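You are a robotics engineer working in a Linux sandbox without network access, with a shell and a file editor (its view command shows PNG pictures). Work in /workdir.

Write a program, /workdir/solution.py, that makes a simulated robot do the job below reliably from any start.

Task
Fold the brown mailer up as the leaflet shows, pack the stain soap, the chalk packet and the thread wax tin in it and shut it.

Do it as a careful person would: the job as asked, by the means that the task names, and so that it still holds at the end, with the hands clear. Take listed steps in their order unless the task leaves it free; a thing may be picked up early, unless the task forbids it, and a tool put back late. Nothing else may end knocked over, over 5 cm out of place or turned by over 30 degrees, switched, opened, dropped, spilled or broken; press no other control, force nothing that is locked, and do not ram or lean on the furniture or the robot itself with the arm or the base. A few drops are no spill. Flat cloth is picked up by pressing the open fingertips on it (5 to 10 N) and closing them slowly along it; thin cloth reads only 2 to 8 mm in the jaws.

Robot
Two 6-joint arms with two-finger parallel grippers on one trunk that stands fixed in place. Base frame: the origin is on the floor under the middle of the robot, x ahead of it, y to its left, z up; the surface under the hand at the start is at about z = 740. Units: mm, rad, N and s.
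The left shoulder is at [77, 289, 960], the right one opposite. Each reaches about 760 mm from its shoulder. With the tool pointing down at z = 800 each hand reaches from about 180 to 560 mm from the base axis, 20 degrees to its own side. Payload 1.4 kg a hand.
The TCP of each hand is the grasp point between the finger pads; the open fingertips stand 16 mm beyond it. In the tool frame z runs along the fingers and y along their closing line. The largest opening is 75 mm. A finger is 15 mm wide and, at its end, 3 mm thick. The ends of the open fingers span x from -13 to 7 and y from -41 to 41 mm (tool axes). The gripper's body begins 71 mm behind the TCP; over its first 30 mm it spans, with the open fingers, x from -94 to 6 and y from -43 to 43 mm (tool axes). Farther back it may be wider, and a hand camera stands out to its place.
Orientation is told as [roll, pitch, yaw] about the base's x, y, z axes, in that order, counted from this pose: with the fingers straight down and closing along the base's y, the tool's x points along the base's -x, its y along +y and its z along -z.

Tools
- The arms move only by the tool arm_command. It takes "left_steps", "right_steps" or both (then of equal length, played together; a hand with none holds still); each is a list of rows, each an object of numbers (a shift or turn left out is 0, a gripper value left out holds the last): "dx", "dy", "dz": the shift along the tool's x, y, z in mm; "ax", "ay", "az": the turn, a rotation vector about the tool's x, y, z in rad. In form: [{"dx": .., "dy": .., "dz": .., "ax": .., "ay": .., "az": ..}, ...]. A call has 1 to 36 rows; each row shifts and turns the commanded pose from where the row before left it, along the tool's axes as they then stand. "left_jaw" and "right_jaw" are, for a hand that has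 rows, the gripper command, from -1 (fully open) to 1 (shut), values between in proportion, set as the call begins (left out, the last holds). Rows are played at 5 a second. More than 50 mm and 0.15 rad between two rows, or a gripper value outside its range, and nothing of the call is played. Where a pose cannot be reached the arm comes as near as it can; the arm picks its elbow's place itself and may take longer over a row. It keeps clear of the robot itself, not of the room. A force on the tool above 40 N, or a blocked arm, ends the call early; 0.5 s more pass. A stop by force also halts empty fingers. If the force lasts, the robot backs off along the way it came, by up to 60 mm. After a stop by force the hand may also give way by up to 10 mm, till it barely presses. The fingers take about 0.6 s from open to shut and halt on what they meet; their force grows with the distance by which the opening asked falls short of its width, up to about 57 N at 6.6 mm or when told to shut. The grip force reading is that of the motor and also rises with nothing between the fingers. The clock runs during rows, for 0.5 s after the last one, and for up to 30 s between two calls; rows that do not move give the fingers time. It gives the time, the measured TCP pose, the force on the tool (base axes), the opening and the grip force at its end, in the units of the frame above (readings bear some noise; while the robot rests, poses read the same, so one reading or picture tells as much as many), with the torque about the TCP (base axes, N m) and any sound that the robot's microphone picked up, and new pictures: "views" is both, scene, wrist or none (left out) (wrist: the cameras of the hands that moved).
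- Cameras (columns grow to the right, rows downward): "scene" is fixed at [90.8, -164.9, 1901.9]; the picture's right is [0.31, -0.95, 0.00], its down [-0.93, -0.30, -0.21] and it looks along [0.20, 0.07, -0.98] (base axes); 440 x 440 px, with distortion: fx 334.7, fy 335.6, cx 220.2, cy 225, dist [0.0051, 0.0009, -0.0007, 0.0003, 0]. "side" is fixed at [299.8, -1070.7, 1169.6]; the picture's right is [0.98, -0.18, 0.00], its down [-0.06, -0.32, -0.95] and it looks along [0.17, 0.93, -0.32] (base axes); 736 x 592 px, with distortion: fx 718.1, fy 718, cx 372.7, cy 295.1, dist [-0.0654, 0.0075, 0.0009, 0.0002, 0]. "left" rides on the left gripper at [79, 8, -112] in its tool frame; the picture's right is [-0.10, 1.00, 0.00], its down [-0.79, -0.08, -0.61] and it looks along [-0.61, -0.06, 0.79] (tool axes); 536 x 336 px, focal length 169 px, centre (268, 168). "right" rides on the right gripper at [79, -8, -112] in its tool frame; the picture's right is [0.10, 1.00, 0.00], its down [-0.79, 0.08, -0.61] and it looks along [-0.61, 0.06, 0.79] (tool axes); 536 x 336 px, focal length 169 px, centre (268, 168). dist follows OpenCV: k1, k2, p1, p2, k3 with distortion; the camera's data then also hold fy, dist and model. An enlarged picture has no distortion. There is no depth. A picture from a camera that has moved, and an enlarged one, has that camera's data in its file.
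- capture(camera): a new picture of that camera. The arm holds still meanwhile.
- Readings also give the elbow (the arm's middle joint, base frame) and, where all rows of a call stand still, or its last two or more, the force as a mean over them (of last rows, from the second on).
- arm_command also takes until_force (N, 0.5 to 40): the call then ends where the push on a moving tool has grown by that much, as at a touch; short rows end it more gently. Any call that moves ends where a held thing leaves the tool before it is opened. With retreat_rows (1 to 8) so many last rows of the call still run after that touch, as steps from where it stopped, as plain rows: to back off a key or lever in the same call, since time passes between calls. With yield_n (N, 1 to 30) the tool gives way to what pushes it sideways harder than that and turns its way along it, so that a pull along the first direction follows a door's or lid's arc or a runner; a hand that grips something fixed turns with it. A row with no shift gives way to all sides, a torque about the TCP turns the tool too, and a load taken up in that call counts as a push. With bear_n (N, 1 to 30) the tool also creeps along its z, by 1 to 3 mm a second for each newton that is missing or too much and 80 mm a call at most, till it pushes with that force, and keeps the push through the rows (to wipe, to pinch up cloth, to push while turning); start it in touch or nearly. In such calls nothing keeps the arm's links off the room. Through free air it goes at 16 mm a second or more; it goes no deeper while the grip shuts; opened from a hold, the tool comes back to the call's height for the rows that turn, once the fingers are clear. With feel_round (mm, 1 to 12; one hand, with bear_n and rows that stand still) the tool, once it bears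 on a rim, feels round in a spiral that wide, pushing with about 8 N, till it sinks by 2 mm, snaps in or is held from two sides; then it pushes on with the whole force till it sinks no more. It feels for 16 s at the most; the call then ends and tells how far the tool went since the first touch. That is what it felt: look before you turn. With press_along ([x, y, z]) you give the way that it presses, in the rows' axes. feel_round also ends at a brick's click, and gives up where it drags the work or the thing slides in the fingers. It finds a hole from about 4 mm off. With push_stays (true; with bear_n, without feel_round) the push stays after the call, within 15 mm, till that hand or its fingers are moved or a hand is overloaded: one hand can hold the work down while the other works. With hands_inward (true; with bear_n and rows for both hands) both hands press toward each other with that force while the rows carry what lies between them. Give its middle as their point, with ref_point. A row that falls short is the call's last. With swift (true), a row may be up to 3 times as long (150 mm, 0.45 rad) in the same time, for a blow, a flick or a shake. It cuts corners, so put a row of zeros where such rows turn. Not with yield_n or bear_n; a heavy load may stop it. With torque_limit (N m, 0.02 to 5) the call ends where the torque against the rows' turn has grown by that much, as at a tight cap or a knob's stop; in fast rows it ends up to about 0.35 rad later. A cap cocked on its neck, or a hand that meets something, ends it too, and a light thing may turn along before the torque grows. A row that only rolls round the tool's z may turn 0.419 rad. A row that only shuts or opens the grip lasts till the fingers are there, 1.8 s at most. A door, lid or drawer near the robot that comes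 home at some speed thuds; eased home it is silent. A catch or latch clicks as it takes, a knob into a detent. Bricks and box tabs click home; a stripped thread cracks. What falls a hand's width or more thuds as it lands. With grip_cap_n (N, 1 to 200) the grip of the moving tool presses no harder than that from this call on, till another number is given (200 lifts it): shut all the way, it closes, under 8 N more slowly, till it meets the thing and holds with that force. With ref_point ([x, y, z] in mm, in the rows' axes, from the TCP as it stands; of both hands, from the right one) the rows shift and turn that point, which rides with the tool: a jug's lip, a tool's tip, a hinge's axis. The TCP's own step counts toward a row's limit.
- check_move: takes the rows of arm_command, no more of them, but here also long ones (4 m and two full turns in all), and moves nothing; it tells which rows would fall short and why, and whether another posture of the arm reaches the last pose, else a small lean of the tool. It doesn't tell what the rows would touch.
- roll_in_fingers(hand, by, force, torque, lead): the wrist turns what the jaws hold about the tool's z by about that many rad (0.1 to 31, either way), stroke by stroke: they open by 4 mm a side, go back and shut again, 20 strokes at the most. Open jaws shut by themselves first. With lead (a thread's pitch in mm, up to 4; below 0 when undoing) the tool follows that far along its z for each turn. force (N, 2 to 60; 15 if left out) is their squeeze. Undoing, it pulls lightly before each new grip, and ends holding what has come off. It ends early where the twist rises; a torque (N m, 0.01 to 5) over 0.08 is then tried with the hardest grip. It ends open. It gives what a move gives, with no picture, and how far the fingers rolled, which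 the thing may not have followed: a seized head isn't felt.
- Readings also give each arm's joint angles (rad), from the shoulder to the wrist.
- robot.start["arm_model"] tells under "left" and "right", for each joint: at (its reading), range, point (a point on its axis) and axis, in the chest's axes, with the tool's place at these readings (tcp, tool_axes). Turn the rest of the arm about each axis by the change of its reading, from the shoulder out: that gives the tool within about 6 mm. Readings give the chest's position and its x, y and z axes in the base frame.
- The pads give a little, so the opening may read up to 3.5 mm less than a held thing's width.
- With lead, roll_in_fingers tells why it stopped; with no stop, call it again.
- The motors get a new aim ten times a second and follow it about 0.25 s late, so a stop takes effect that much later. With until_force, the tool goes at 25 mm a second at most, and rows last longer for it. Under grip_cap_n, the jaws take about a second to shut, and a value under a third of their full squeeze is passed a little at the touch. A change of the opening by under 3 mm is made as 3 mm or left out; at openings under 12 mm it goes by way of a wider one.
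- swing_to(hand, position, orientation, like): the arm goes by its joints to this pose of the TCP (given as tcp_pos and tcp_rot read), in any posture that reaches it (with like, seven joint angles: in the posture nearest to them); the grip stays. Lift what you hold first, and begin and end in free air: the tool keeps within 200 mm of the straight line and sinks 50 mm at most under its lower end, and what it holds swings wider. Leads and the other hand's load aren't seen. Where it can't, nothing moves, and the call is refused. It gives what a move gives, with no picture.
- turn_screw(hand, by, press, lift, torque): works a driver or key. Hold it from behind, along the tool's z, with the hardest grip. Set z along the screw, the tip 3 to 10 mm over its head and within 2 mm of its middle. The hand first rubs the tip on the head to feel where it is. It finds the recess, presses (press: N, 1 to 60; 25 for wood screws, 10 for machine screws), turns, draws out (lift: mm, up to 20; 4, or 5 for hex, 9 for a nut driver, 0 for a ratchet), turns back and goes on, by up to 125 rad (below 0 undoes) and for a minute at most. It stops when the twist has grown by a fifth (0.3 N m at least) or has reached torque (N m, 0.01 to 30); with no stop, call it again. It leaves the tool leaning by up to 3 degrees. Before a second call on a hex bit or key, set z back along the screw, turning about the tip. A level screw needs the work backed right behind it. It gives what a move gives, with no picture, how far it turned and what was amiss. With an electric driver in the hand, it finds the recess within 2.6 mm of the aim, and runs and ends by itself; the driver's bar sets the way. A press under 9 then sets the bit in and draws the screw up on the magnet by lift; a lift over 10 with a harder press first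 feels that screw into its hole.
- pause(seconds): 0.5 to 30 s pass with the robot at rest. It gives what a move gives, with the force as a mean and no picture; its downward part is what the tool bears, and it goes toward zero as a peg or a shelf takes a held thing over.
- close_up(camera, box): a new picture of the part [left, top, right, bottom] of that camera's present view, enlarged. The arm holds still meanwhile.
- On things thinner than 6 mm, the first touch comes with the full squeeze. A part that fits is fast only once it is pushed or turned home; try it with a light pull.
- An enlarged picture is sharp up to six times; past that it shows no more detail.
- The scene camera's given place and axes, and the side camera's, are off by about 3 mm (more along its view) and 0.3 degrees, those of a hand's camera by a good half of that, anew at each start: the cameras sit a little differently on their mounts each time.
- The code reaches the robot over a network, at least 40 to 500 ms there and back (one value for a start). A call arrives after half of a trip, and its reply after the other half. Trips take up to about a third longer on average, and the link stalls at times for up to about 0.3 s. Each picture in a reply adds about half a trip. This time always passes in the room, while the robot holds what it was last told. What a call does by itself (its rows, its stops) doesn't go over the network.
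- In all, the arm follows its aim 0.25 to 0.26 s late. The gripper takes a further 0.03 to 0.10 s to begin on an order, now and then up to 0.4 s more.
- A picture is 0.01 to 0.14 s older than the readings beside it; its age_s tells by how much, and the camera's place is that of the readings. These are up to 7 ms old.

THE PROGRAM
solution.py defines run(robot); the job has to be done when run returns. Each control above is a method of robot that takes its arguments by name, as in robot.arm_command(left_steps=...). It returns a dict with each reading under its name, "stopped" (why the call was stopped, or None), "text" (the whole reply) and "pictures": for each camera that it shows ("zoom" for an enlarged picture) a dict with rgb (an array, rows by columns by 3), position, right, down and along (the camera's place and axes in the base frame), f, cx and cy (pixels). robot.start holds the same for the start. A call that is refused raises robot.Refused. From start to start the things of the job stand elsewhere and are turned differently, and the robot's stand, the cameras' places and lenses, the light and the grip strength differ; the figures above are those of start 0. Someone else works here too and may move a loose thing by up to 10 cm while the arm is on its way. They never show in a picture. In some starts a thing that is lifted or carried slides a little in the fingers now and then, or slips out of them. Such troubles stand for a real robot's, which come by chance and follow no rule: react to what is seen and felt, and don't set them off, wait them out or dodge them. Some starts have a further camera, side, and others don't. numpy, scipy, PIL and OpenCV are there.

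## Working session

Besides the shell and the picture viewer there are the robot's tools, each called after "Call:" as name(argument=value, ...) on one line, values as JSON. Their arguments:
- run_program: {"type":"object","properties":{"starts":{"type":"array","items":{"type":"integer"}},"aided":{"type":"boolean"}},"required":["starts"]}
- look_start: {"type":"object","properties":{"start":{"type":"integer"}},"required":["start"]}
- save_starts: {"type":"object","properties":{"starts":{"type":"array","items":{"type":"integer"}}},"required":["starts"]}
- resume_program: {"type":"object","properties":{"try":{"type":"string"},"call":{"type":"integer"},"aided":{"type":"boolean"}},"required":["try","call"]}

Start 0 reads:
time: 0.0
left_tcp_pos: [311.7, 117.1, 950.3]
left_tcp_rot: [-0.004, -0.004, -0.014]
left_wrist_force: [-0.7, 0.0, 0.4]
left_torque: [0.02, -0.04, 0.0]
left_grip_width: 74.9
left_grip_force: 0.1
left_joint angles: [0.555, 0.29, 0.0, 1.609, 1.237, 1.571, 0.541]
left_elbow: [141.1, 250.1, 1212.9]
right_tcp_pos: [344.8, -188.3, 949.3]
right_tcp_rot: [0.012, 0.005, 0.007]
right_wrist_force: [-0.4, -0.6, -0.8]
right_torque: [-0.01, 0.0, 0.01]
right_grip_width: 74.9
right_grip_force: 0.1
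right_joint angles: [0.321, 0.293, 0.0, 1.611, 1.239, 1.557, 0.314]
right_elbow: [151.1, -268.9, 1212.9]
chest position: [0.0, 0.1, 960.2]
chest axes: [[1.0, -0.0002, 0.0], [0.0002, 1.0, 0.0], [0.0, 0.0, 1.0]]
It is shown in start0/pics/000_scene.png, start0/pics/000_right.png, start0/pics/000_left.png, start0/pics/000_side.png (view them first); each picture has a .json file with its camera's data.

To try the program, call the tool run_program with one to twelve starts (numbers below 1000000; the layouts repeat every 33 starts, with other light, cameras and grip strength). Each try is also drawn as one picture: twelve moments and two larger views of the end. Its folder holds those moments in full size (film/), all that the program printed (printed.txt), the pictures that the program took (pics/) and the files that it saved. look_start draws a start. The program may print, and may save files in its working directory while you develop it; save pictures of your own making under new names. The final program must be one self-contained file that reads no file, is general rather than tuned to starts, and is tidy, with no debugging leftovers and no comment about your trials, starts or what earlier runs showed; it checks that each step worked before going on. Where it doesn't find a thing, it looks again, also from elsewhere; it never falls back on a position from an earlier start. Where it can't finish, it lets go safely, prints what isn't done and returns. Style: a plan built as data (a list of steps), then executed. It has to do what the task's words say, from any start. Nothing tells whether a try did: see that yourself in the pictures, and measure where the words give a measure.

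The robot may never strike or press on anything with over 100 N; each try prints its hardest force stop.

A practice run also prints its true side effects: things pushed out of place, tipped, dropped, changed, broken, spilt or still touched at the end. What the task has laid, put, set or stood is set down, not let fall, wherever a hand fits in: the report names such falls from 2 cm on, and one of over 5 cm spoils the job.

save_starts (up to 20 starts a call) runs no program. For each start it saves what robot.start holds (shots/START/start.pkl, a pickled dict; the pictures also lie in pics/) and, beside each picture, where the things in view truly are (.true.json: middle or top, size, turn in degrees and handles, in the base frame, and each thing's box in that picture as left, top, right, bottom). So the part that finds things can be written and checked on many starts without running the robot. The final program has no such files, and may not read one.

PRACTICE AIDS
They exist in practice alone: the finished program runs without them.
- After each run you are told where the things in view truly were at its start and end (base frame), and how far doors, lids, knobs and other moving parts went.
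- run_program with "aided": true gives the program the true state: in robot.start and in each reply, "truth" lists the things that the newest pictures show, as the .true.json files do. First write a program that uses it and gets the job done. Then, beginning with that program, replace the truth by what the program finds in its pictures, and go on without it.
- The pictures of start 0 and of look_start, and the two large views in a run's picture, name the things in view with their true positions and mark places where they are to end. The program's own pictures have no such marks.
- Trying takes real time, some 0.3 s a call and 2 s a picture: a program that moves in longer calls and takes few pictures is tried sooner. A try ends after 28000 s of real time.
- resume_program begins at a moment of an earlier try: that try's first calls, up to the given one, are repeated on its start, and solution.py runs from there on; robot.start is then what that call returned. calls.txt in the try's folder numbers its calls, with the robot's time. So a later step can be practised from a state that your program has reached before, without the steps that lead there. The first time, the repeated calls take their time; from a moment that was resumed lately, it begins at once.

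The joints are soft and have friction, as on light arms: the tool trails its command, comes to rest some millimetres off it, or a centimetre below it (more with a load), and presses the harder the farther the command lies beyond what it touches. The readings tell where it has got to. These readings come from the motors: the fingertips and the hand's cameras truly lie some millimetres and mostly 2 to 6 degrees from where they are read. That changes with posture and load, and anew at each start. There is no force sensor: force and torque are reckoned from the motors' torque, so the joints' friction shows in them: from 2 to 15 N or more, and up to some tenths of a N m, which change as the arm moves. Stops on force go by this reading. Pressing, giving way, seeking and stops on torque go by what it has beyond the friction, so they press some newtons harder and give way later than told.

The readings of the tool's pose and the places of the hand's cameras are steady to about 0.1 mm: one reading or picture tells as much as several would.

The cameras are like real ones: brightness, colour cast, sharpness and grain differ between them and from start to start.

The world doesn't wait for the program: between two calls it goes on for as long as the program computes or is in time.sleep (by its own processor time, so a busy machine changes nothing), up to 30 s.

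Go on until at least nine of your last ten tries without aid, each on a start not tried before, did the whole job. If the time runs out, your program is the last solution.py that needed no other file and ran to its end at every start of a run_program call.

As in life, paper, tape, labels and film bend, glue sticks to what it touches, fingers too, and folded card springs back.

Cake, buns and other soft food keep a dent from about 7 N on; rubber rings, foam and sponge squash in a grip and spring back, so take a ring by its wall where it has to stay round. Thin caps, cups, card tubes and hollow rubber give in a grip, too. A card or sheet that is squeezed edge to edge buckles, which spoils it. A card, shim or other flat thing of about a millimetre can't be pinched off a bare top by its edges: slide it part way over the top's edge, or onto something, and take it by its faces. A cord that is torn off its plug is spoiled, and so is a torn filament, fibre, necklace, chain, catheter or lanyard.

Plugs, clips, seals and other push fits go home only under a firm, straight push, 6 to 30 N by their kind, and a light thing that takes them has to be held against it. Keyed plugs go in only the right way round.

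```bash
cd /workdir; ls -laR . | head -50; cat start0/pics/*.json; nproc; free -g; python3 --version
```

```text
.:
total 16
drwxr-xr-x  4 agent agent 4096 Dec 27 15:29 .
drwxr-xr-x 22 root  root  4096 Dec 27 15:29 ..
drwxr-xr-x  2 agent agent 4096 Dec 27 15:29 pics
drwxr-xr-x  3 agent agent 4096 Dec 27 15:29 start0

./pics:
total 8
drwxr-xr-x 2 agent agent 4096 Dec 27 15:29 .
drwxr-xr-x 4 agent agent 4096 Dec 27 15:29 ..

./start0:
total 12
drwxr-xr-x 3 agent agent 4096 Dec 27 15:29 .
drwxr-xr-x 4 agent agent 4096 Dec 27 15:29 ..
drwxr-xr-x 2 agent agent 4096 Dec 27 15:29 pics

./start0/pics:
total 1440
drwxr-xr-x 2 agent agent   4096 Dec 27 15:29 .
drwxr-xr-x 3 agent agent   4096 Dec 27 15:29 ..
-rw-r--r-- 1 agent agent    198 Jan  1  1970 000_left.json
-rw-r--r-- 1 agent agent 285246 Jan  1  1970 000_left.png
-rw-r--r-- 1 agent agent    196 Jan  1  1970 000_right.json
-rw-r--r-- 1 agent agent 267689 Jan  1  1970 000_right.png
-rw-r--r-- 1 agent agent    273 Jan  1  1970 000_scene.json
-rw-r--r-- 1 agent agent 334141 Jan  1  1970 000_scene.png
-rw-r--r-- 1 agent agent    276 Jan  1  1970 000_side.json
-rw-r--r-- 1 agent agent 553743 Jan  1  1970 000_side.png
{"position": [232.7, 125.8, 1062.6], "right": [0.1107, 0.9939, -0.0035], "down": [0.7832, -0.0851, 0.6158], "along": [0.6118, -0.0709, -0.7879], "f": 168.7, "cx": 268.0, "cy": 168.0, "age_s": 0.032}{"position": [266.1, -198.6, 1061.2], "right": [-0.1059, 0.9943, 0.012], "down": [0.7897, 0.0768, 0.6087], "along": [0.6043, 0.0738, -0.7934], "f": 168.7, "cx": 268.0, "cy": 168.0, "age_s": 0.033}{"position": [90.8, -164.9, 1901.9], "right": [0.3116, -0.9502, 0.0], "down": [-0.9285, -0.3045, -0.2125], "along": [0.202, 0.0662, -0.9772], "f": 334.7, "cx": 220.2, "cy": 225.0, "fy": 335.6, "dist": [0.0051, 0.0009, -0.0007,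 0.0003, 0], "model": "radial", "age_s": 0.068}{"position": [299.8, -1070.7, 1169.6], "right": [0.9836, -0.1803, 0.0], "down": [-0.0585, -0.3193, -0.9459], "along": [0.1705, 0.9304, -0.3246], "f": 718.1, "cx": 372.7, "cy": 295.1, "fy": 718.0, "dist": [-0.0654, 0.0075, 0.0009, 0.0002, 0], "model": "radial", "age_s": 0.088}2
               total        used        free      shared  buff/cache   available
Mem:               3           0           3           0           0           3
Swap:              0           0           0
Python 3.13.15
```

View /workdir/start0/pics/000_scene.png

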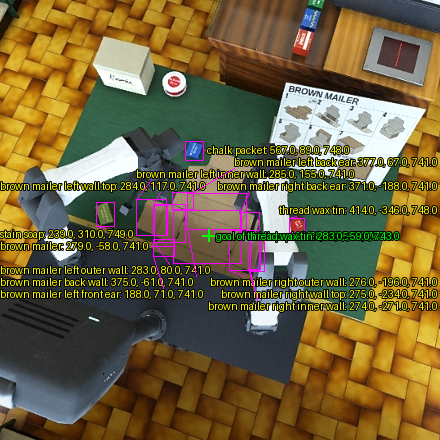

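View /workdir/start0/pics/000_side.png

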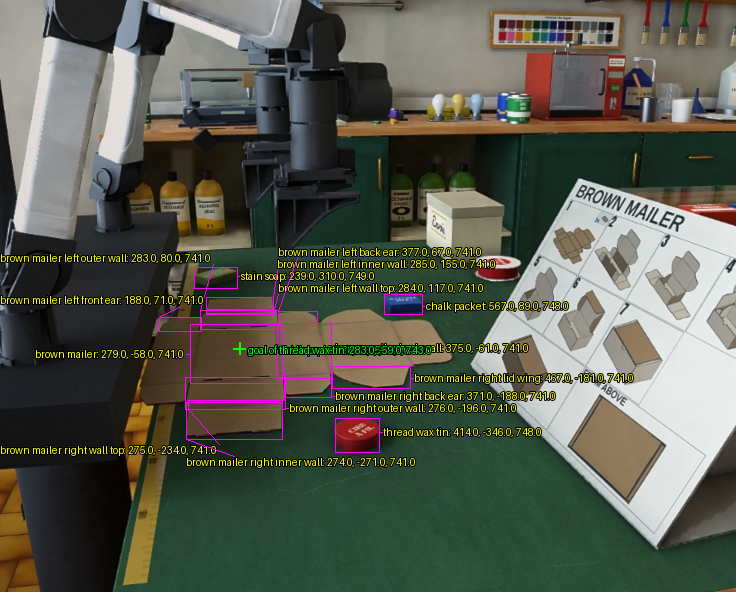

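View /workdir/start0/pics/000_left.png

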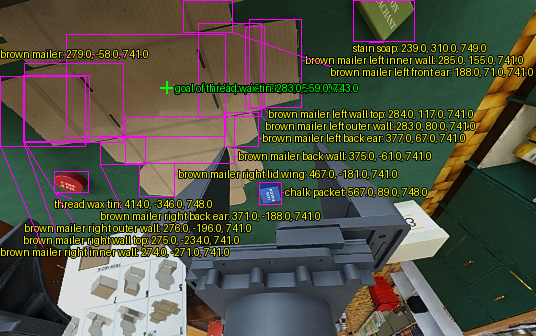

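View /workdir/start0/pics/000_right.png

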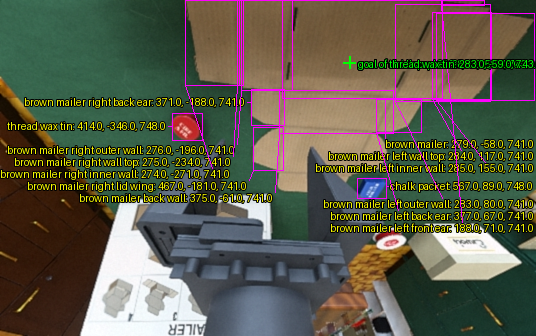

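Call:
save_starts(starts=[0,1,2,3,4,5,6,7,8,9,10,11,12,13,14,15,16,17,18,19])

```text
shots/0: start.pkl, pics/000_scene.true.json, pics/000_right.true.json, pics/000_left.true.json, pics/000_side.true.json
shots/1: start.pkl, pics/000_scene.true.json, pics/000_right.true.json, pics/000_left.true.json, pics/000_side.true.json
shots/2: start.pkl, pics/000_scene.true.json, pics/000_right.true.json, pics/000_left.true.json, pics/000_side.true.json
shots/3: start.pkl, pics/000_scene.true.json, pics/000_right.true.json, pics/000_left.true.json, pics/000_side.true.json
shots/4: start.pkl, pics/000_scene.true.json, pics/000_right.true.json, pics/000_left.true.json, pics/000_side.true.json
shots/5: start.pkl, pics/000_scene.true.json, pics/000_right.true.json, pics/000_left.true.json, pics/000_side.true.json
shots/6: start.pkl, pics/000_scene.true.json, pics/000_right.true.json, pics/000_left.true.json, pics/000_side.true.json
shots/7: start.pkl, pics/000_scene.true.json, pics/000_right.true.json, pics/000_left.true.json, pics/000_side.true.json
shots/8: start.pkl, pics/000_scene.true.json, pics/000_right.true.json, pics/000_left.true.json, pics/000_side.true.json
shots/9: start.pkl, pics/000_scene.true.json, pics/000_right.true.json, pics/000_left.true.json, pics/000_side.true.json
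shots/10: start.pkl, pics/000_scene.true.json, pics/000_right.true.json, pics/000_left.true.json, pics/000_side.true.json
shots/11: start.pkl, pics/000_scene.true.json, pics/000_right.true.json, pics/000_left.true.json, pics/000_side.true.json
shots/12: start.pkl, pics/000_scene.true.json, pics/000_right.true.json, pics/000_left.true.json, pics/000_side.true.json
shots/13: start.pkl, pics/000_scene.true.json, pics/000_right.true.json, pics/000_left.true.json, pics/000_side.true.json
shots/14: start.pkl, pics/000_scene.true.json, pics/000_right.true.json, pics/000_left.true.json, pics/000_side.true.json
shots/15: start.pkl, pics/000_scene.true.json, pics/000_right.true.json, pics/000_left.true.json, pics/000_side.true.json
shots/16: start.pkl, pics/000_scene.true.json, pics/000_right.true.json, pics/000_left.true.json, pics/000_side.true.json
shots/17: start.pkl, pics/000_scene.true.json, pics/000_right.true.json, pics/000_left.true.json, pics/000_side.true.json
shots/18: start.pkl, pics/000_scene.true.json, pics/000_right.true.json, pics/000_left.true.json, pics/000_side.true.json
shots/19: start.pkl, pics/000_scene.true.json, pics/000_right.true.json, pics/000_left.true.json, pics/000_side.true.json
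```

```bash
cd /workdir; ls -R shots/0 shots/1; python3 -c "
import pickle,pprint,json
d=pickle.load(open('shots/0/start.pkl','rb'))
for k,v in d.items():
    if k=='pictures':
        for c,p in v.items(): print(c,{a:(b.shape if hasattr(b,'shape') else b) for a,b in p.items()})
    else: print(k, v)
for c in ['scene','side','left','right']:
  print(c)
  j=json.load(open(f'shots/0/pics/000_{c}.true.json'))
  for t in (j if isinstance(j,list) else j.items()): print(t)
"
```

```text
shots/0:
pics
start.pkl

shots/0/pics:
000_left.json
000_left.png
000_left.true.json
000_right.json
000_right.png
000_right.true.json
000_scene.json
000_scene.png
000_scene.true.json
000_side.json
000_side.png
000_side.true.json

shots/1:
pics
start.pkl

shots/1/pics:
000_left.json
000_left.png
000_left.true.json
000_right.json
000_right.png
000_right.true.json
000_scene.json
000_scene.png
000_scene.true.json
000_side.json
000_side.png
000_side.true.json
stopped None
text time: 0.0
left_tcp_pos: [311.7, 117.1, 950.3]
left_tcp_rot: [-0.004, -0.004, -0.014]
left_wrist_force: [-0.7, 0.0, 0.4]
left_torque: [0.02, -0.04, 0.0]
left_grip_width: 74.9
left_grip_force: 0.1
left_joint angles: [0.555, 0.29, 0.0, 1.609, 1.237, 1.571, 0.541]
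left_elbow: [141.1, 250.1, 1212.9]
right_tcp_pos: [344.8, -188.3, 949.3]
right_tcp_rot: [0.012, 0.005, 0.007]
right_wrist_force: [-0.4, -0.6, -0.8]
right_torque: [-0.01, 0.0, 0.01]
right_grip_width: 74.9
right_grip_force: 0.1
right_joint angles: [0.321, 0.293, 0.0, 1.611, 1.239, 1.557, 0.314]
right_elbow: [151.1, -268.9, 1212.9]
chest position: [0.0, 0.1, 960.2]
chest axes: [[1.0, -0.0002, 0.0], [0.0002, 1.0, 0.0], [0.0, 0.0, 1.0]]
time 0.0
left_tcp_pos [311.7, 117.1, 950.3]
left_tcp_rot [-0.004, -0.004, -0.014]
left_wrist_force [-0.7, 0.0, 0.4]
left_torque [0.02, -0.04, 0.0]
left_grip_width 74.9
left_grip_force 0.1
left_joint angles [0.555, 0.29, 0.0, 1.609, 1.237, 1.571, 0.541]
left_elbow [141.1, 250.1, 1212.9]
right_tcp_pos [344.8, -188.3, 949.3]
right_tcp_rot [0.012, 0.005, 0.007]
right_wrist_force [-0.4, -0.6, -0.8]
right_torque [-0.01, 0.0, 0.01]
right_grip_width 74.9
right_grip_force 0.1
right_joint angles [0.321, 0.293, 0.0, 1.611, 1.239, 1.557, 0.314]
right_elbow [151.1, -268.9, 1212.9]
chest position [0.0, 0.1, 960.2]
chest axes [[1.0, -0.0002, 0.0], [0.0002, 1.0, 0.0], [0.0, 0.0, 1.0]]
scene {'position': (3,), 'right': (3,), 'down': (3,), 'along': (3,), 'f': 334.7, 'cx': 220.2, 'cy': 225.0, 'fy': 335.6, 'dist': (5,), 'model': 'radial', 'age_s': 0.068, 'rgb': (440, 440, 3)}
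right {'position': (3,), 'right': (3,), 'down': (3,), 'along': (3,), 'f': 168.7, 'cx': 268.0, 'cy': 168.0, 'age_s': 0.033, 'rgb': (336, 536, 3)}
left {'position': (3,), 'right': (3,), 'down': (3,), 'along': (3,), 'f': 168.7, 'cx': 268.0, 'cy': 168.0, 'age_s': 0.032, 'rgb': (336, 536, 3)}
side {'position': (3,), 'right': (3,), 'down': (3,), 'along': (3,), 'f': 718.1, 'cx': 372.7, 'cy': 295.1, 'fy': 718.0, 'dist': (5,), 'model': 'radial', 'age_s': 0.088, 'rgb': (592, 736, 3)}
arm_model {'left': {'at': [0.55536, 0.29042, 0.0, 1.6085, 1.23744, 1.57062, 0.5414], 'range': [[-2.58309, 3.01942], [-1.53589, 2.05949], [0.0, 0.0], [0.03491, 3.05433], [-1.53589, 1.53589], [0.03491, 3.10669], [-2.05949, 2.05949]], 'point': [[60.0, 300.0, -40.9], [77.0, 289.4, 0.0], [77.0, 289.4, 0.0], [141.2, 249.6, 252.9], [354.7, 117.1, 230.8], [388.6, 96.1, 157.0], [355.2, 116.8, 121.5]], 'axis': [[0.0, 0.0, -1.0], [0.5273, 0.8497, 0.0], [0.0, 0.0, 0.0], [0.5273, 0.8497, 0.0], [0.5273, 0.8497, 0.0], [0.8497, -0.5273, 0.0051], [-0.0043, 0.0029, 1.0]], 'slides': [False, False, False, False, False, False, False], 'tcp': [311.8, 117.0, -9.7], 'tool_axes': [[-0.9999, 0.014, -0.0043], [0.014, 0.9999, -0.0028], [0.0043, -0.0029, -1.0]]}, 'right': {'at': [0.32184, 0.29391, 0.0, 1.61007, 1.23866, 1.55701, 0.31398], 'range': [[-2.58309, 3.01942], [-1.53589, 2.05949], [0.0, 0.0], [0.03491, 3.05433], [-1.53589, 1.53589], [0.03491, 3.10669], [-2.05949, 2.05949]], 'point': [[60.0, -300.0, -40.9], [79.0, -293.6, 0.0], [79.0, -293.6, 0.0], [151.5, -269.5, 252.7], [389.7, -190.0, 229.3], [427.2, -177.5, 155.2], [389.5, -189.6, 120.0]], 'axis': [[0.0, 0.0, 1.0], [-0.3164, 0.9486, 0.0], [0.0, 0.0, 0.0], [-0.3164, 0.9486, 0.0], [-0.3164, 0.9486, 0.0], [-0.9486, -0.3164, 0.0009], [-0.0052, 0.0128, -0.9999]], 'slides':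 [False, False, False, False, False, False, False], 'tcp': [344.8, -188.3, -10.8], 'tool_axes': [[-1.0, -0.008, 0.0051], [-0.008, 0.9999, 0.0128], [-0.0052, 0.0128, -0.9999]]}}
scene
('time_s', 0.0)
('things', [{'name': 'brown mailer', 'centre': [279.0, -58.0, 741.0], 'size': [206.0, 123.0, 3.0], 'yaw': -91.0, 'tilt': 0, 'foot_top_z': [740.0, 743.0], 'box': [173, 210, 241, 263]}, {'name': 'stain soap', 'centre': [239.0, 310.0, 749.0], 'size': [72.0, 46.0, 18.0], 'yaw': 39.0, 'tilt': 0, 'foot_top_z': [740.0, 758.0], 'box': [96, 202, 114, 226]}, {'name': 'brown mailer inside', 'top': [283.0, -59.0, 743.0], 'size': [162.0, 96.0], 'yaw': -91.0}, {'name': 'chalk packet', 'centre': [567.0, 89.0, 748.0], 'size': [56.0, 50.0, 17.0], 'yaw': -180.0, 'tilt': 0, 'foot_top_z': [740.0, 757.0], 'box': [185, 141, 203, 160]}, {'name': 'thread wax tin', 'centre': [414.0, -346.0, 748.0], 'size': [52.0, 52.0, 17.0], 'yaw': 39.0, 'tilt': 0, 'foot_top_z': [740.0, 757.0], 'box': [289, 218, 304, 232]}, {'name': 'brown mailer right back ear', 'centre': [371.0, -188.0, 741.0], 'handles': [[366.0, -210.0, 741.0]], 'moves': 'turns', 'axis': [-1.0, 0.03, 0.0], 'pivot': [374.0, -161.0, 741.0], 'now': 0.0, 'shut_open': [90.0, 0.0], 'box': [240, 212, 259, 233]}, {'name': 'brown mailer left wall top', 'centre': [284.0, 117.0, 741.0], 'moves': 'turns', 'axis': [1.0, -0.03, 0.0], 'pivot': [284.0, 114.0, 741.0], 'now': 0.0, 'shut_open': [90.0, 0.0], 'box': [153, 205, 167, 235]}, {'name': 'brown mailer left inner wall', 'centre': [285.0, 155.0, 741.0], 'handles': [[285.0, 181.0, 741.0]], 'moves': 'turns', 'axis': [1.0, -0.03, 0.0], 'pivot': [284.0, 121.0, 741.0], 'now': 0.0, 'shut_open': [90.0, 0.0], 'box': [136, 199, 166, 235]}, {'name': 'brown mailer left outer wall', 'centre': [283.0, 80.0, 741.0], 'moves':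 'turns', 'axis': [1.0, -0.03, 0.0], 'pivot': [282.0, 45.0, 741.0], 'now': 0.0, 'shut_open': [90.0, 0.0], 'box': [154, 204, 185, 242]}, {'name': 'brown mailer right outer wall', 'centre': [276.0, -196.0, 741.0], 'moves': 'turns', 'axis': [-1.0, 0.03, 0.0], 'pivot': [277.0, -162.0, 741.0], 'now': 0.0, 'shut_open': [90.0, 0.0], 'box': [229, 230, 259, 270]}, {'name': 'brown mailer left back ear', 'centre': [377.0, 67.0, 741.0], 'handles': [[374.0, 89.0, 741.0]], 'moves': 'turns', 'axis': [1.0, -0.03, 0.0], 'pivot': [379.0, 39.0, 741.0], 'now': 0.0, 'shut_open': [90.0, 0.0], 'box': [172, 192, 193, 209]}, {'name': 'brown mailer right wall top', 'centre': [275.0, -234.0, 741.0], 'moves': 'turns', 'axis': [-1.0, 0.03, 0.0], 'pivot': [275.0, -231.0, 741.0], 'now': 0.0, 'shut_open': [90.0, 0.0], 'box': [248, 237, 260, 269]}, {'name': 'brown mailer right inner wall', 'centre': [274.0, -271.0, 741.0], 'handles': [[273.0, -298.0, 741.0]], 'moves': 'turns', 'axis': [-1.0, 0.03, 0.0], 'pivot': [275.0, -237.0, 741.0], 'now': 0.0, 'shut_open': [90.0, 0.0], 'box': [250, 237, 264, 271]}, {'name': 'brown mailer right lid wing', 'centre': [467.0, -181.0, 741.0], 'handles': [[479.0, -208.0, 741.0]], 'moves': 'turns', 'axis': [-1.0, 0.03, 0.0], 'pivot': [466.0, -155.0, 741.0], 'now': 0.0, 'shut_open': [90.0, 0.0]}, {'name': 'brown mailer back wall', 'centre': [375.0, -61.0, 741.0], 'moves': 'turns', 'axis': [-0.03, -1.0, 0.0], 'pivot': [341.0, -60.0, 741.0], 'now': -0.0, 'shut_open': [90.0, 0.0], 'box': [187, 193, 246, 229]}, {'name': 'brown mailer left front ear', 'centre': [188.0, 71.0, 741.0], 'handles': [[192.0, 93.0, 741.0]], 'moves': 'turns', 'axis': [1.0, -0.03, 0.0], 'pivot': [185.0, 44.0, 741.0], 'now': -0.0, 'shut_open': [90.0, 0.0], 'box': [153, 239, 174, 256]}])
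side
('time_s', 0.0)
('things', [{'name': 'brown mailer', 'centre': [279.0, -58.0, 741.0], 'size': [206.0, 123.0, 3.0], 'yaw': -91.0, 'tilt': 0, 'foot_top_z': [740.0, 743.0], 'box': [190, 324, 282, 383]}, {'name': 'stain soap', 'centre': [239.0, 310.0, 749.0], 'size': [72.0, 46.0, 18.0], 'yaw': 39.0, 'tilt': 0, 'foot_top_z': [740.0, 758.0], 'box': [194, 267, 237, 288]}, {'name': 'brown mailer inside', 'top': [283.0, -59.0, 743.0], 'size': [162.0, 96.0], 'yaw': -91.0}, {'name': 'chalk packet', 'centre': [567.0, 89.0, 748.0], 'size': [56.0, 50.0, 17.0], 'yaw': -180.0, 'tilt': 0, 'foot_top_z': [740.0, 757.0], 'box': [384, 294, 422, 314]}, {'name': 'thread wax tin', 'centre': [414.0, -346.0, 748.0], 'size': [52.0, 52.0, 17.0], 'yaw': 39.0, 'tilt': 0, 'foot_top_z': [740.0, 757.0], 'box': [335, 418, 379, 452]}, {'name': 'brown mailer right back ear', 'centre': [371.0, -188.0, 741.0], 'handles': [[366.0, -210.0, 741.0]], 'moves': 'turns', 'axis': [-1.0, 0.03, 0.0], 'pivot': [374.0, -161.0, 741.0], 'now': 0.0, 'shut_open': [90.0, 0.0], 'box': [284, 373, 331, 397]}, {'name': 'brown mailer left wall top', 'centre': [284.0, 117.0, 741.0], 'moves': 'turns', 'axis': [1.0, -0.03, 0.0], 'pivot': [284.0, 114.0, 741.0], 'now': 0.0, 'shut_open': [90.0, 0.0], 'box': [206, 309, 274, 314]}, {'name': 'brown mailer left inner wall', 'centre': [285.0, 155.0, 741.0], 'handles': [[285.0, 181.0, 741.0]], 'moves': 'turns', 'axis': [1.0, -0.03, 0.0], 'pivot': [284.0, 121.0, 741.0], 'now': 0.0, 'shut_open': [90.0, 0.0], 'box': [206, 297, 273, 313]}, {'name': 'brown mailer left outer wall', 'centre': [283.0, 80.0, 741.0], 'moves': 'turns', 'axis': [1.0, -0.03, 0.0], 'pivot': [282.0, 45.0, 741.0], 'now': 0.0, 'shut_open': [90.0, 0.0], 'box': [200, 310, 278, 329]}, {'name': 'brown mailer right outer wall',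 'centre': [276.0, -196.0, 741.0], 'moves': 'turns', 'axis': [-1.0, 0.03, 0.0], 'pivot': [277.0, -162.0, 741.0], 'now': 0.0, 'shut_open': [90.0, 0.0], 'box': [185, 377, 285, 409]}, {'name': 'brown mailer left back ear', 'centre': [377.0, 67.0, 741.0], 'handles': [[374.0, 89.0, 741.0]], 'moves': 'turns', 'axis': [1.0, -0.03, 0.0], 'pivot': [379.0, 39.0, 741.0], 'now': 0.0, 'shut_open': [90.0, 0.0], 'box': [278, 311, 317, 325]}, {'name': 'brown mailer right wall top', 'centre': [275.0, -234.0, 741.0], 'moves': 'turns', 'axis': [-1.0, 0.03, 0.0], 'pivot': [275.0, -231.0, 741.0], 'now': 0.0, 'shut_open': [90.0, 0.0], 'box': [188, 400, 282, 409]}, {'name': 'brown mailer right inner wall', 'centre': [274.0, -271.0, 741.0], 'handles': [[273.0, -298.0, 741.0]], 'moves': 'turns', 'axis': [-1.0, 0.03, 0.0], 'pivot': [275.0, -237.0, 741.0], 'now': 0.0, 'shut_open': [90.0, 0.0], 'box': [186, 402, 282, 439]}, {'name': 'brown mailer right lid wing', 'centre': [467.0, -181.0, 741.0], 'handles': [[479.0, -208.0, 741.0]], 'moves': 'turns', 'axis': [-1.0, 0.03, 0.0], 'pivot': [466.0, -155.0, 741.0], 'now': 0.0, 'shut_open': [90.0, 0.0], 'box': [332, 366, 410, 388]}, {'name': 'brown mailer back wall', 'centre': [375.0, -61.0, 741.0], 'moves': 'turns', 'axis': [-0.03, -1.0, 0.0], 'pivot': [341.0, -60.0, 741.0], 'now': -0.0, 'shut_open': [90.0, 0.0], 'box': [277, 323, 331, 378]}, {'name': 'brown mailer left front ear', 'centre': [188.0, 71.0, 741.0], 'handles': [[192.0, 93.0, 741.0]], 'moves': 'turns', 'axis': [1.0, -0.03, 0.0], 'pivot': [185.0, 44.0, 741.0], 'now': -0.0, 'shut_open': [90.0, 0.0], 'box': [159, 317, 201, 331]}])
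left
('time_s', 0.0)
('things', [{'name': 'brown mailer', 'centre': [279.0, -58.0, 741.0], 'size': [206.0, 123.0, 3.0], 'yaw': -91.0, 'tilt': 0, 'foot_top_z': [740.0, 743.0], 'box': [66, 34, 225, 136]}, {'name': 'stain soap', 'centre': [239.0, 310.0, 749.0], 'size': [72.0, 46.0, 18.0], 'yaw': 39.0, 'tilt': 0, 'foot_top_z': [740.0, 758.0], 'box': [353, 0, 414, 41]}, {'name': 'brown mailer inside', 'top': [283.0, -59.0, 743.0], 'size': [162.0, 96.0], 'yaw': -91.0}, {'name': 'chalk packet', 'centre': [567.0, 89.0, 748.0], 'size': [56.0, 50.0, 17.0], 'yaw': -180.0, 'tilt': 0, 'foot_top_z': [740.0, 757.0], 'box': [259, 182, 281, 204]}, {'name': 'thread wax tin', 'centre': [414.0, -346.0, 748.0], 'size': [52.0, 52.0, 17.0], 'yaw': 39.0, 'tilt': 0, 'foot_top_z': [740.0, 757.0], 'box': [54, 171, 88, 192]}, {'name': 'brown mailer right back ear', 'centre': [371.0, -188.0, 741.0], 'handles': [[366.0, -210.0, 741.0]], 'moves': 'turns', 'axis': [-1.0, 0.03, 0.0], 'pivot': [374.0, -161.0, 741.0], 'now': 0.0, 'shut_open': [90.0, 0.0], 'box': [100, 137, 145, 164]}, {'name': 'brown mailer left wall top', 'centre': [284.0, 117.0, 741.0], 'moves': 'turns', 'axis': [1.0, -0.03, 0.0], 'pivot': [284.0, 114.0, 741.0], 'now': 0.0, 'shut_open': [90.0, 0.0], 'box': [245, 26, 264, 108]}, {'name': 'brown mailer left inner wall', 'centre': [285.0, 155.0, 741.0], 'handles': [[285.0, 181.0, 741.0]], 'moves': 'turns', 'axis': [1.0, -0.03, 0.0], 'pivot': [284.0, 121.0, 741.0], 'now': 0.0, 'shut_open': [90.0, 0.0], 'box': [249, 19, 301, 107]}, {'name': 'brown mailer left outer wall', 'centre': [283.0, 80.0, 741.0], 'moves': 'turns', 'axis': [1.0, -0.03, 0.0], 'pivot': [282.0, 45.0, 741.0], 'now': 0.0, 'shut_open': [90.0, 0.0], 'box': [198, 23, 261, 116]}, {'name': 'brown mailer right outer wall', 'centre':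 [276.0, -196.0, 741.0], 'moves': 'turns', 'axis': [-1.0, 0.03, 0.0], 'pivot': [277.0, -162.0, 741.0], 'now': 0.0, 'shut_open': [90.0, 0.0], 'box': [24, 63, 123, 142]}, {'name': 'brown mailer left back ear', 'centre': [377.0, 67.0, 741.0], 'handles': [[374.0, 89.0, 741.0]], 'moves': 'turns', 'axis': [1.0, -0.03, 0.0], 'pivot': [379.0, 39.0, 741.0], 'now': 0.0, 'shut_open': [90.0, 0.0], 'box': [224, 112, 258, 146]}, {'name': 'brown mailer right wall top', 'centre': [275.0, -234.0, 741.0], 'moves': 'turns', 'axis': [-1.0, 0.03, 0.0], 'pivot': [275.0, -231.0, 741.0], 'now': 0.0, 'shut_open': [90.0, 0.0], 'box': [23, 75, 89, 141]}, {'name': 'brown mailer right inner wall', 'centre': [274.0, -271.0, 741.0], 'handles': [[273.0, -298.0, 741.0]], 'moves': 'turns', 'axis': [-1.0, 0.03, 0.0], 'pivot': [275.0, -237.0, 741.0], 'now': 0.0, 'shut_open': [90.0, 0.0], 'box': [0, 76, 85, 146]}, {'name': 'brown mailer right lid wing', 'centre': [467.0, -181.0, 741.0], 'handles': [[479.0, -208.0, 741.0]], 'moves': 'turns', 'axis': [-1.0, 0.03, 0.0], 'pivot': [466.0, -155.0, 741.0], 'now': 0.0, 'shut_open': [90.0, 0.0], 'box': [139, 163, 174, 196]}, {'name': 'brown mailer back wall', 'centre': [375.0, -61.0, 741.0], 'moves': 'turns', 'axis': [-0.03, -1.0, 0.0], 'pivot': [341.0, -60.0, 741.0], 'now': -0.0, 'shut_open': [90.0, 0.0], 'box': [125, 116, 234, 163]}, {'name': 'brown mailer left front ear', 'centre': [188.0, 71.0, 741.0], 'handles': [[192.0, 93.0, 741.0]], 'moves': 'turns', 'axis': [1.0, -0.03, 0.0], 'pivot': [185.0, 44.0, 741.0], 'now': -0.0, 'shut_open': [90.0, 0.0], 'box': [183, 0, 232, 32]}])
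right
('time_s', 0.0)
('things', [{'name': 'brown mailer', 'centre': [279.0, -58.0, 741.0], 'size': [206.0, 123.0, 3.0], 'yaw': -91.0, 'tilt': 0, 'foot_top_z': [740.0, 743.0], 'box': [282, 0, 442, 98]}, {'name': 'stain soap', 'centre': [239.0, 310.0, 749.0], 'size': [72.0, 46.0, 18.0], 'yaw': 39.0, 'tilt': 0, 'foot_top_z': [740.0, 758.0]}, {'name': 'brown mailer inside', 'top': [283.0, -59.0, 743.0], 'size': [162.0, 96.0], 'yaw': -91.0}, {'name': 'chalk packet', 'centre': [567.0, 89.0, 748.0], 'size': [56.0, 50.0, 17.0], 'yaw': -180.0, 'tilt': 0, 'foot_top_z': [740.0, 757.0], 'box': [357, 178, 386, 198]}, {'name': 'thread wax tin', 'centre': [414.0, -346.0, 748.0], 'size': [52.0, 52.0, 17.0], 'yaw': 39.0, 'tilt': 0, 'foot_top_z': [740.0, 757.0], 'box': [172, 113, 202, 140]}, {'name': 'brown mailer right back ear', 'centre': [371.0, -188.0, 741.0], 'handles': [[366.0, -210.0, 741.0]], 'moves': 'turns', 'axis': [-1.0, 0.03, 0.0], 'pivot': [374.0, -161.0, 741.0], 'now': 0.0, 'shut_open': [90.0, 0.0], 'box': [251, 89, 284, 125]}, {'name': 'brown mailer left wall top', 'centre': [284.0, 117.0, 741.0], 'moves': 'turns', 'axis': [1.0, -0.03, 0.0], 'pivot': [284.0, 114.0, 741.0], 'now': 0.0, 'shut_open': [90.0, 0.0], 'box': [432, 12, 491, 99]}, {'name': 'brown mailer left inner wall', 'centre': [285.0, 155.0, 741.0], 'handles': [[285.0, 181.0, 741.0]], 'moves': 'turns', 'axis': [1.0, -0.03, 0.0], 'pivot': [284.0, 121.0, 741.0], 'now': 0.0, 'shut_open': [90.0, 0.0], 'box': [436, 13, 534, 100]}, {'name': 'brown mailer left outer wall', 'centre': [283.0, 80.0, 741.0], 'moves': 'turns', 'axis': [1.0, -0.03, 0.0], 'pivot': [282.0, 45.0, 741.0], 'now': 0.0, 'shut_open': [90.0, 0.0], 'box': [395, 4, 490, 101]}, {'name': 'brown mailer right outer wall', 'centre': [276.0, -196.0, 741.0],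 'moves': 'turns', 'axis': [-1.0, 0.03, 0.0], 'pivot': [277.0, -162.0, 741.0], 'now': 0.0, 'shut_open': [90.0, 0.0], 'box': [241, 0, 292, 90]}, {'name': 'brown mailer left back ear', 'centre': [377.0, 67.0, 741.0], 'handles': [[374.0, 89.0, 741.0]], 'moves': 'turns', 'axis': [1.0, -0.03, 0.0], 'pivot': [379.0, 39.0, 741.0], 'now': 0.0, 'shut_open': [90.0, 0.0], 'box': [376, 99, 421, 132]}, {'name': 'brown mailer right wall top', 'centre': [275.0, -234.0, 741.0], 'moves': 'turns', 'axis': [-1.0, 0.03, 0.0], 'pivot': [275.0, -231.0, 741.0], 'now': 0.0, 'shut_open': [90.0, 0.0], 'box': [237, 0, 243, 85]}, {'name': 'brown mailer right inner wall', 'centre': [274.0, -271.0, 741.0], 'handles': [[273.0, -298.0, 741.0]], 'moves': 'turns', 'axis': [-1.0, 0.03, 0.0], 'pivot': [275.0, -237.0, 741.0], 'now': 0.0, 'shut_open': [90.0, 0.0], 'box': [185, 0, 239, 85]}, {'name': 'brown mailer right lid wing', 'centre': [467.0, -181.0, 741.0], 'handles': [[479.0, -208.0, 741.0]], 'moves': 'turns', 'axis': [-1.0, 0.03, 0.0], 'pivot': [466.0, -155.0, 741.0], 'now': 0.0, 'shut_open': [90.0, 0.0], 'box': [253, 127, 283, 170]}, {'name': 'brown mailer back wall', 'centre': [375.0, -61.0, 741.0], 'moves': 'turns', 'axis': [-0.03, -1.0, 0.0], 'pivot': [341.0, -60.0, 741.0], 'now': -0.0, 'shut_open': [90.0, 0.0], 'box': [279, 90, 393, 133]}, {'name': 'brown mailer left front ear', 'centre': [188.0, 71.0, 741.0], 'handles': [[192.0, 93.0, 741.0]], 'moves': 'turns', 'axis': [1.0, -0.03, 0.0], 'pivot': [185.0, 44.0, 741.0], 'now': -0.0, 'shut_open': [90.0, 0.0], 'box': [441, 0, 484, 5]}])
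```

```bash
cd /workdir; cat > /tmp/sum.py <<'E'
import pickle,json,glob,os,sys
for s in sorted(int(x) for x in os.listdir('shots')):
    T={}
    cams=[]
    for f in glob.glob(f'shots/{s}/pics/*.true.json'):
        cams.append(f.split('_')[-1].split('.')[0])
        for t in json.load(open(f))['things']: T[t['name']]=t
    d=pickle.load(open(f'shots/{s}/start.pkl','rb'))
    print('==',s,sorted(cams), d['pictures']['scene']['position'], d['pictures']['scene']['rgb'].shape, d['pictures']['scene']['f'], d['pictures']['left']['rgb'].shape,d['pictures']['left']['f'], d['chest position'])
    for n,t in T.items():
        if 'moves' not in t: print('   ',n,t.get('centre',t.get('top')),t['size'],t['yaw'])
    print('   ',[n[13:] for n,t in T.items() if 'moves' in t])
E
python3 /tmp/sum.py
```

```text
== 0 ['left', 'right', 'scene', 'side'] [  90.8 -164.9 1901.9] (440, 440, 3) 334.7 (336, 536, 3) 168.7 [0.0, 0.1, 960.2]
    brown mailer [279.0, -58.0, 741.0] [206.0, 123.0, 3.0] -91.0
    stain soap [239.0, 310.0, 749.0] [72.0, 46.0, 18.0] 39.0
    brown mailer inside [283.0, -59.0, 743.0] [162.0, 96.0] -91.0
    chalk packet [567.0, 89.0, 748.0] [56.0, 50.0, 17.0] -180.0
    thread wax tin [414.0, -346.0, 748.0] [52.0, 52.0, 17.0] 39.0
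    ['right back ear', 'left wall top', 'left inner wall', 'left outer wall', 'right outer wall', 'left back ear', 'right wall top', 'right inner wall', 'right lid wing', 'back wall', 'left front ear']
== 1 ['left', 'right', 'scene', 'side'] [  85.4   58.1 1900.7] (440, 440, 3) 317.8 (336, 536, 3) 168.7 [0.1, -0.1, 960.0]
    brown mailer [360.0, -90.0, 741.0] [206.0, 123.0, 3.0] 161.0
    stain soap [240.0, 327.0, 749.0] [72.0, 46.0, 18.0] -109.0
    brown mailer inside [359.0, -94.0, 743.0] [162.0, 96.0] 161.0
    chalk packet [497.0, 311.0, 748.0] [56.0, 50.0, 17.0] 46.0
    thread wax tin [214.0, -458.0, 748.0] [52.0, 52.0, 17.0] 87.0
    ['back wall', 'lid', 'left back ear', 'left lid wing', 'right back ear', 'left outer wall', 'right front ear', 'right lid wing', 'right outer wall', 'left wall top', 'front wall']
== 2 ['left', 'right', 'scene', 'side'] [ 218.5 -362.3 1885.8] (440, 440, 3) 348.9 (336, 536, 3) 168.7 [0.2, -0.0, 960.0]
    brown mailer [409.0, -183.0, 741.0] [206.0, 123.0, 3.0] 52.0
    stain soap [437.0, 227.0, 749.0] [72.0, 46.0, 18.0] 172.0
    brown mailer inside [406.0, -180.0, 743.0] [162.0, 96.0] 52.0
    chalk packet [579.0, 302.0, 748.0] [56.0, 50.0, 17.0] 102.0
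    thread wax tin [587.0, -401.0, 748.0] [52.0, 52.0, 17.0] -72.0
    ['right lid wing', 'tuck flap', 'lid', 'right back ear', 'back wall', 'left back ear', 'left lid wing', 'left outer wall', 'left wall top', 'left inner wall', 'right outer wall']
== 3 ['left', 'right', 'scene', 'side'] [ 751.6 -270.9 1820. ] (440, 440, 3) 402.5 (336, 536, 3) 168.7 [-0.1, 0.1, 960.1]
    brown mailer [394.0, -89.0, 741.0] [206.0, 123.0, 3.0] -73.0
    stain soap [460.0, 206.0, 749.0] [72.0, 46.0, 18.0] 148.0
    brown mailer inside [398.0, -87.0, 743.0] [162.0, 96.0] -73.0
    chalk packet [447.0, 302.0, 748.0] [56.0, 50.0, 17.0] -146.0
    thread wax tin [330.0, -350.0, 748.0] [52.0, 52.0, 17.0] 95.0
    ['left wall top', 'left inner wall', 'left outer wall', 'left front ear', 'left back ear', 'front wall', 'right front ear', 'left lid wing', 'back wall', 'right outer wall', 'right wall top']
== 4 ['left', 'right', 'scene', 'side'] [ 100.1  164.4 1864.3] (440, 440, 3) 483.7 (336, 536, 3) 168.7 [-0.1, 0.1, 960.1]
    brown mailer [373.0, -85.0, 741.0] [206.0, 123.0, 3.0] 43.0
    stain soap [427.0, 324.0, 749.0] [72.0, 46.0, 18.0] 34.0
    brown mailer inside [370.0, -82.0, 743.0] [162.0, 96.0] 43.0
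    chalk packet [478.0, 156.0, 748.0] [56.0, 50.0, 17.0] -163.0
    thread wax tin [558.0, -440.0, 748.0] [52.0, 52.0, 17.0] 34.0
    ['left front ear', 'left outer wall', 'front wall', 'right lid wing', 'left wall top', 'right back ear', 'lid', 'left inner wall', 'back wall', 'left back ear', 'tuck flap']
== 5 ['left', 'right', 'scene', 'side'] [ -63.7  -71.1 2190.2] (440, 440, 3) 473.5 (336, 536, 3) 168.7 [-0.0, 0.0, 960.1]
    brown mailer [363.0, 83.0, 741.0] [206.0, 123.0, 3.0] -95.0
    stain soap [247.0, 310.0, 749.0] [72.0, 46.0, 18.0] 161.0
    brown mailer inside [367.0, 83.0, 743.0] [162.0, 96.0] -95.0
    chalk packet [417.0, 389.0, 748.0] [56.0, 50.0, 17.0] -141.0
    thread wax tin [329.0, -319.0, 748.0] [52.0, 52.0, 17.0] -90.0
    ['right front ear', 'right outer wall', 'right wall top', 'front wall', 'right inner wall', 'left front ear', 'left outer wall', 'right back ear', 'left wall top', 'left inner wall', 'back wall']
== 6 ['left', 'right', 'scene', 'side'] [ 216.3  105.8 1865.4] (440, 440, 3) 477.0 (336, 536, 3) 168.7 [0.1, -0.1, 960.0]
    brown mailer [452.0, -28.0, 741.0] [206.0, 123.0, 3.0] -61.0
    stain soap [403.0, 330.0, 749.0] [72.0, 46.0, 18.0] 48.0
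    brown mailer inside [455.0, -26.0, 743.0] [162.0, 96.0] -61.0
    chalk packet [502.0, 390.0, 748.0] [56.0, 50.0, 17.0] 120.0
    thread wax tin [458.0, -347.0, 748.0] [52.0, 52.0, 17.0] -39.0
    ['left inner wall', 'front wall', 'left wall top', 'left outer wall', 'left back ear', 'left front ear', 'right front ear', 'left lid wing', 'right outer wall', 'right wall top', 'back wall']
== 7 ['left', 'right', 'scene', 'side'] [  88.3 -254.3 2196.4] (440, 440, 3) 431.3 (336, 536, 3) 168.7 [0.2, 0.1, 959.9]
    brown mailer [486.0, 77.0, 741.0] [206.0, 123.0, 3.0] -136.0
    stain soap [474.0, 332.0, 749.0] [72.0, 46.0, 18.0] 1.0
    brown mailer inside [489.0, 74.0, 743.0] [162.0, 96.0] -136.0
    chalk packet [742.0, 310.0, 748.0] [56.0, 50.0, 17.0] 130.0
    thread wax tin [441.0, -304.0, 748.0] [52.0, 52.0, 17.0] -101.0
    ['right inner wall', 'right wall top', 'right front ear', 'right outer wall', 'front wall', 'right back ear', 'left front ear', 'right lid wing', 'back wall', 'left outer wall', 'left wall top']
== 8 ['left', 'right', 'scene', 'side'] [ 160.5 -156.4 1922.3] (440, 440, 3) 336.8 (336, 536, 3) 168.7 [0.1, 0.0, 960.0]
    brown mailer [464.0, 85.0, 741.0] [206.0, 123.0, 3.0] -173.0
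    stain soap [312.0, 346.0, 749.0] [72.0, 46.0, 18.0] 93.0
    brown mailer inside [464.0, 81.0, 743.0] [162.0, 96.0] -173.0
    chalk packet [407.0, 336.0, 748.0] [56.0, 50.0, 17.0] 89.0
    thread wax tin [413.0, -359.0, 748.0] [52.0, 52.0, 17.0] 96.0
    ['right back ear', 'right inner wall', 'right wall top', 'right lid wing', 'right outer wall', 'right front ear', 'front wall', 'back wall', 'lid', 'tuck flap', 'left front ear']
== 9 ['left', 'right', 'scene', 'side'] [ 730.8  -63.1 1913.1] (440, 440, 3) 319.1 (336, 536, 3) 168.7 [0.1, -0.1, 960.2]
    brown mailer [463.0, -65.0, 741.0] [206.0, 123.0, 3.0] 36.0
    stain soap [492.0, 253.0, 749.0] [72.0, 46.0, 18.0] 1.0
    brown mailer inside [460.0, -62.0, 743.0] [162.0, 96.0] 36.0
    chalk packet [386.0, 314.0, 748.0] [56.0, 50.0, 17.0] -15.0
    thread wax tin [598.0, -419.0, 748.0] [52.0, 52.0, 17.0] 142.0
    ['left wall top', 'left inner wall', 'left outer wall', 'left back ear', 'left front ear', 'left lid wing', 'back wall', 'front wall', 'lid', 'tuck flap', 'right back ear']
== 10 ['left', 'right', 'scene', 'side'] [ 710.1 -146.2 2236.6] (440, 440, 3) 469.8 (336, 536, 3) 168.7 [0.1, -0.2, 959.9]
    brown mailer [356.0, -152.0, 741.0] [206.0, 123.0, 3.0] -81.0
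    stain soap [274.0, 190.0, 749.0] [72.0, 46.0, 18.0] -127.0
    brown mailer inside [360.0, -152.0, 743.0] [162.0, 96.0] -81.0
    chalk packet [461.0, 257.0, 748.0] [56.0, 50.0, 17.0] -2.0
    thread wax tin [445.0, -458.0, 748.0] [52.0, 52.0, 17.0] -133.0
    ['left inner wall', 'left wall top', 'left outer wall', 'left front ear', 'front wall', 'left back ear', 'right front ear', 'right outer wall', 'back wall', 'right wall top', 'right back ear']
== 11 ['left', 'right', 'scene', 'side'] [ 358.4   -5.9 1969.6] (440, 440, 3) 318.0 (336, 536, 3) 168.7 [0.1, 0.2, 960.1]
    brown mailer [386.0, 27.0, 741.0] [206.0, 123.0, 3.0] -90.0
    stain soap [674.0, 365.0, 749.0] [72.0, 46.0, 18.0] -121.0
    brown mailer inside [390.0, 27.0, 743.0] [162.0, 96.0] -90.0
    chalk packet [663.0, 255.0, 748.0] [56.0, 50.0, 17.0] 104.0
    thread wax tin [617.0, -275.0, 748.0] [52.0, 52.0, 17.0] -91.0
    ['right front ear', 'right outer wall', 'right wall top', 'right inner wall', 'front wall', 'right back ear', 'back wall', 'right lid wing', 'left front ear', 'left outer wall', 'left inner wall']
== 12 ['left', 'right', 'scene', 'side'] [  92.4  -46.7 1867.1] (440, 440, 3) 420.2 (336, 536, 3) 168.7 [0.0, -0.0, 960.0]
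    brown mailer [311.0, -117.0, 741.0] [206.0, 123.0, 3.0] -88.0
    stain soap [429.0, 141.0, 749.0] [72.0, 46.0, 18.0] 67.0
    brown mailer inside [315.0, -116.0, 743.0] [162.0, 96.0] -88.0
    chalk packet [594.0, 304.0, 748.0] [56.0, 50.0, 17.0] -32.0
    thread wax tin [523.0, -338.0, 748.0] [52.0, 52.0, 17.0] -7.0
    ['left inner wall', 'left wall top', 'left outer wall', 'left back ear', 'left front ear', 'left lid wing', 'front wall', 'right outer wall', 'right front ear', 'back wall', 'right wall top']
== 13 ['left', 'right', 'scene', 'side'] [ 520.7  106.5 1934.3] (440, 440, 3) 391.1 (336, 536, 3) 168.7 [0.2, -0.1, 960.0]
    brown mailer [575.0, 57.0, 741.0] [206.0, 123.0, 3.0] 74.0
    stain soap [492.0, 430.0, 749.0] [72.0, 46.0, 18.0] -114.0
    brown mailer inside [571.0, 59.0, 743.0] [162.0, 96.0] 74.0
    chalk packet [411.0, 336.0, 748.0] [56.0, 50.0, 17.0] 73.0
    thread wax tin [502.0, -341.0, 748.0] [52.0, 52.0, 17.0] -134.0
    ['left lid wing', 'left back ear', 'tuck flap', 'right lid wing', 'left inner wall', 'left wall top', 'lid', 'left outer wall', 'back wall', 'right back ear', 'left front ear']
== 14 ['left', 'right', 'scene', 'side'] [ 125.6   64.3 1915.7] (440, 440, 3) 386.8 (336, 536, 3) 168.7 [-0.0, 0.0, 960.0]
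    brown mailer [464.0, -52.0, 741.0] [206.0, 123.0, 3.0] 4.0
    stain soap [251.0, 278.0, 749.0] [72.0, 46.0, 18.0] -108.0
    brown mailer inside [464.0, -48.0, 743.0] [162.0, 96.0] 4.0
    chalk packet [346.0, 364.0, 748.0] [56.0, 50.0, 17.0] -63.0
    thread wax tin [315.0, -324.0, 748.0] [52.0, 52.0, 17.0] 17.0
    ['left lid wing', 'left front ear', 'left back ear', 'left wall top', 'left outer wall', 'left inner wall', 'lid', 'tuck flap', 'back wall', 'front wall', 'right lid wing']
== 15 ['left', 'right', 'scene', 'side'] [ 714.2 -171.9 1881.5] (440, 440, 3) 380.5 (336, 536, 3) 168.7 [0.0, 0.1, 960.0]
    brown mailer [542.0, -129.0, 741.0] [206.0, 123.0, 3.0] 70.0
    stain soap [411.0, 228.0, 749.0] [72.0, 46.0, 18.0] -74.0
    brown mailer inside [538.0, -128.0, 743.0] [162.0, 96.0] 70.0
    chalk packet [438.0, 368.0, 748.0] [56.0, 50.0, 17.0] 98.0
    thread wax tin [419.0, -490.0, 748.0] [52.0, 52.0, 17.0] 159.0
    ['left lid wing', 'left back ear', 'right lid wing', 'lid', 'back wall', 'tuck flap', 'left outer wall', 'left wall top', 'left inner wall', 'right back ear', 'left front ear']
== 16 ['left', 'right', 'scene', 'side'] [ 580.   -82.3 1866.1] (440, 440, 3) 351.5 (336, 536, 3) 168.7 [-0.1, 0.1, 960.0]
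    brown mailer [400.0, 20.0, 741.0] [206.0, 123.0, 3.0] -94.0
    stain soap [265.0, 259.0, 749.0] [72.0, 46.0, 18.0] 139.0
    brown mailer inside [404.0, 19.0, 743.0] [162.0, 96.0] -94.0
    chalk packet [455.0, 340.0, 748.0] [56.0, 50.0, 17.0] -10.0
    thread wax tin [433.0, -374.0, 748.0] [52.0, 52.0, 17.0] -42.0
    ['right front ear', 'left front ear', 'left wall top', 'left outer wall', 'right outer wall', 'left inner wall', 'right wall top', 'right inner wall', 'front wall', 'left back ear', 'right back ear']
== 17 ['left', 'right', 'scene', 'side'] [ 627.5  239.7 1960.3] (440, 440, 3) 326.1 (336, 536, 3) 168.7 [-0.0, -0.1, 960.0]
    brown mailer [551.0, 210.0, 741.0] [206.0, 123.0, 3.0] 65.0
    stain soap [641.0, 537.0, 749.0] [72.0, 46.0, 18.0] -88.0
    brown mailer inside [547.0, 211.0, 743.0] [162.0, 96.0] 65.0
    chalk packet [556.0, 517.0, 748.0] [56.0, 50.0, 17.0] 42.0
    thread wax tin [687.0, -256.0, 748.0] [52.0, 52.0, 17.0] 53.0
    ['left lid wing', 'left back ear', 'left inner wall', 'left wall top', 'left outer wall', 'tuck flap', 'lid', 'back wall', 'left front ear', 'right lid wing']
== 18 ['left', 'right', 'scene', 'side'] [ 143.6  -80.6 1889.6] (440, 440, 3) 366.4 (336, 536, 3) 168.7 [0.0, 0.0, 960.0]
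    brown mailer [351.0, -47.0, 741.0] [206.0, 123.0, 3.0] -65.0
    stain soap [490.0, 276.0, 749.0] [72.0, 46.0, 18.0] 51.0
    brown mailer inside [354.0, -46.0, 743.0] [162.0, 96.0] -65.0
    chalk packet [321.0, 420.0, 748.0] [56.0, 50.0, 17.0] -106.0
    thread wax tin [267.0, -390.0, 748.0] [52.0, 52.0, 17.0] -175.0
    ['front wall', 'right front ear', 'right outer wall', 'back wall', 'left front ear', 'right wall top', 'left outer wall', 'left inner wall', 'left wall top', 'right back ear', 'left back ear']
== 19 ['left', 'right', 'scene', 'side'] [ 129.2 -236.2 1913. ] (440, 440, 3) 326.2 (336, 536, 3) 168.7 [-0.2, 0.1, 959.9]
    brown mailer [335.0, 25.0, 741.0] [206.0, 123.0, 3.0] -99.0
    stain soap [568.0, 381.0, 749.0] [72.0, 46.0, 18.0] 24.0
    brown mailer inside [339.0, 24.0, 743.0] [162.0, 96.0] -99.0
    chalk packet [430.0, 423.0, 748.0] [56.0, 50.0, 17.0] 159.0
    thread wax tin [271.0, -393.0, 748.0] [52.0, 52.0, 17.0] 34.0
    ['right outer wall', 'right wall top', 'right front ear', 'right back ear', 'right inner wall', 'front wall', 'back wall', 'right lid wing', 'lid', 'left outer wall', 'left front ear']
```

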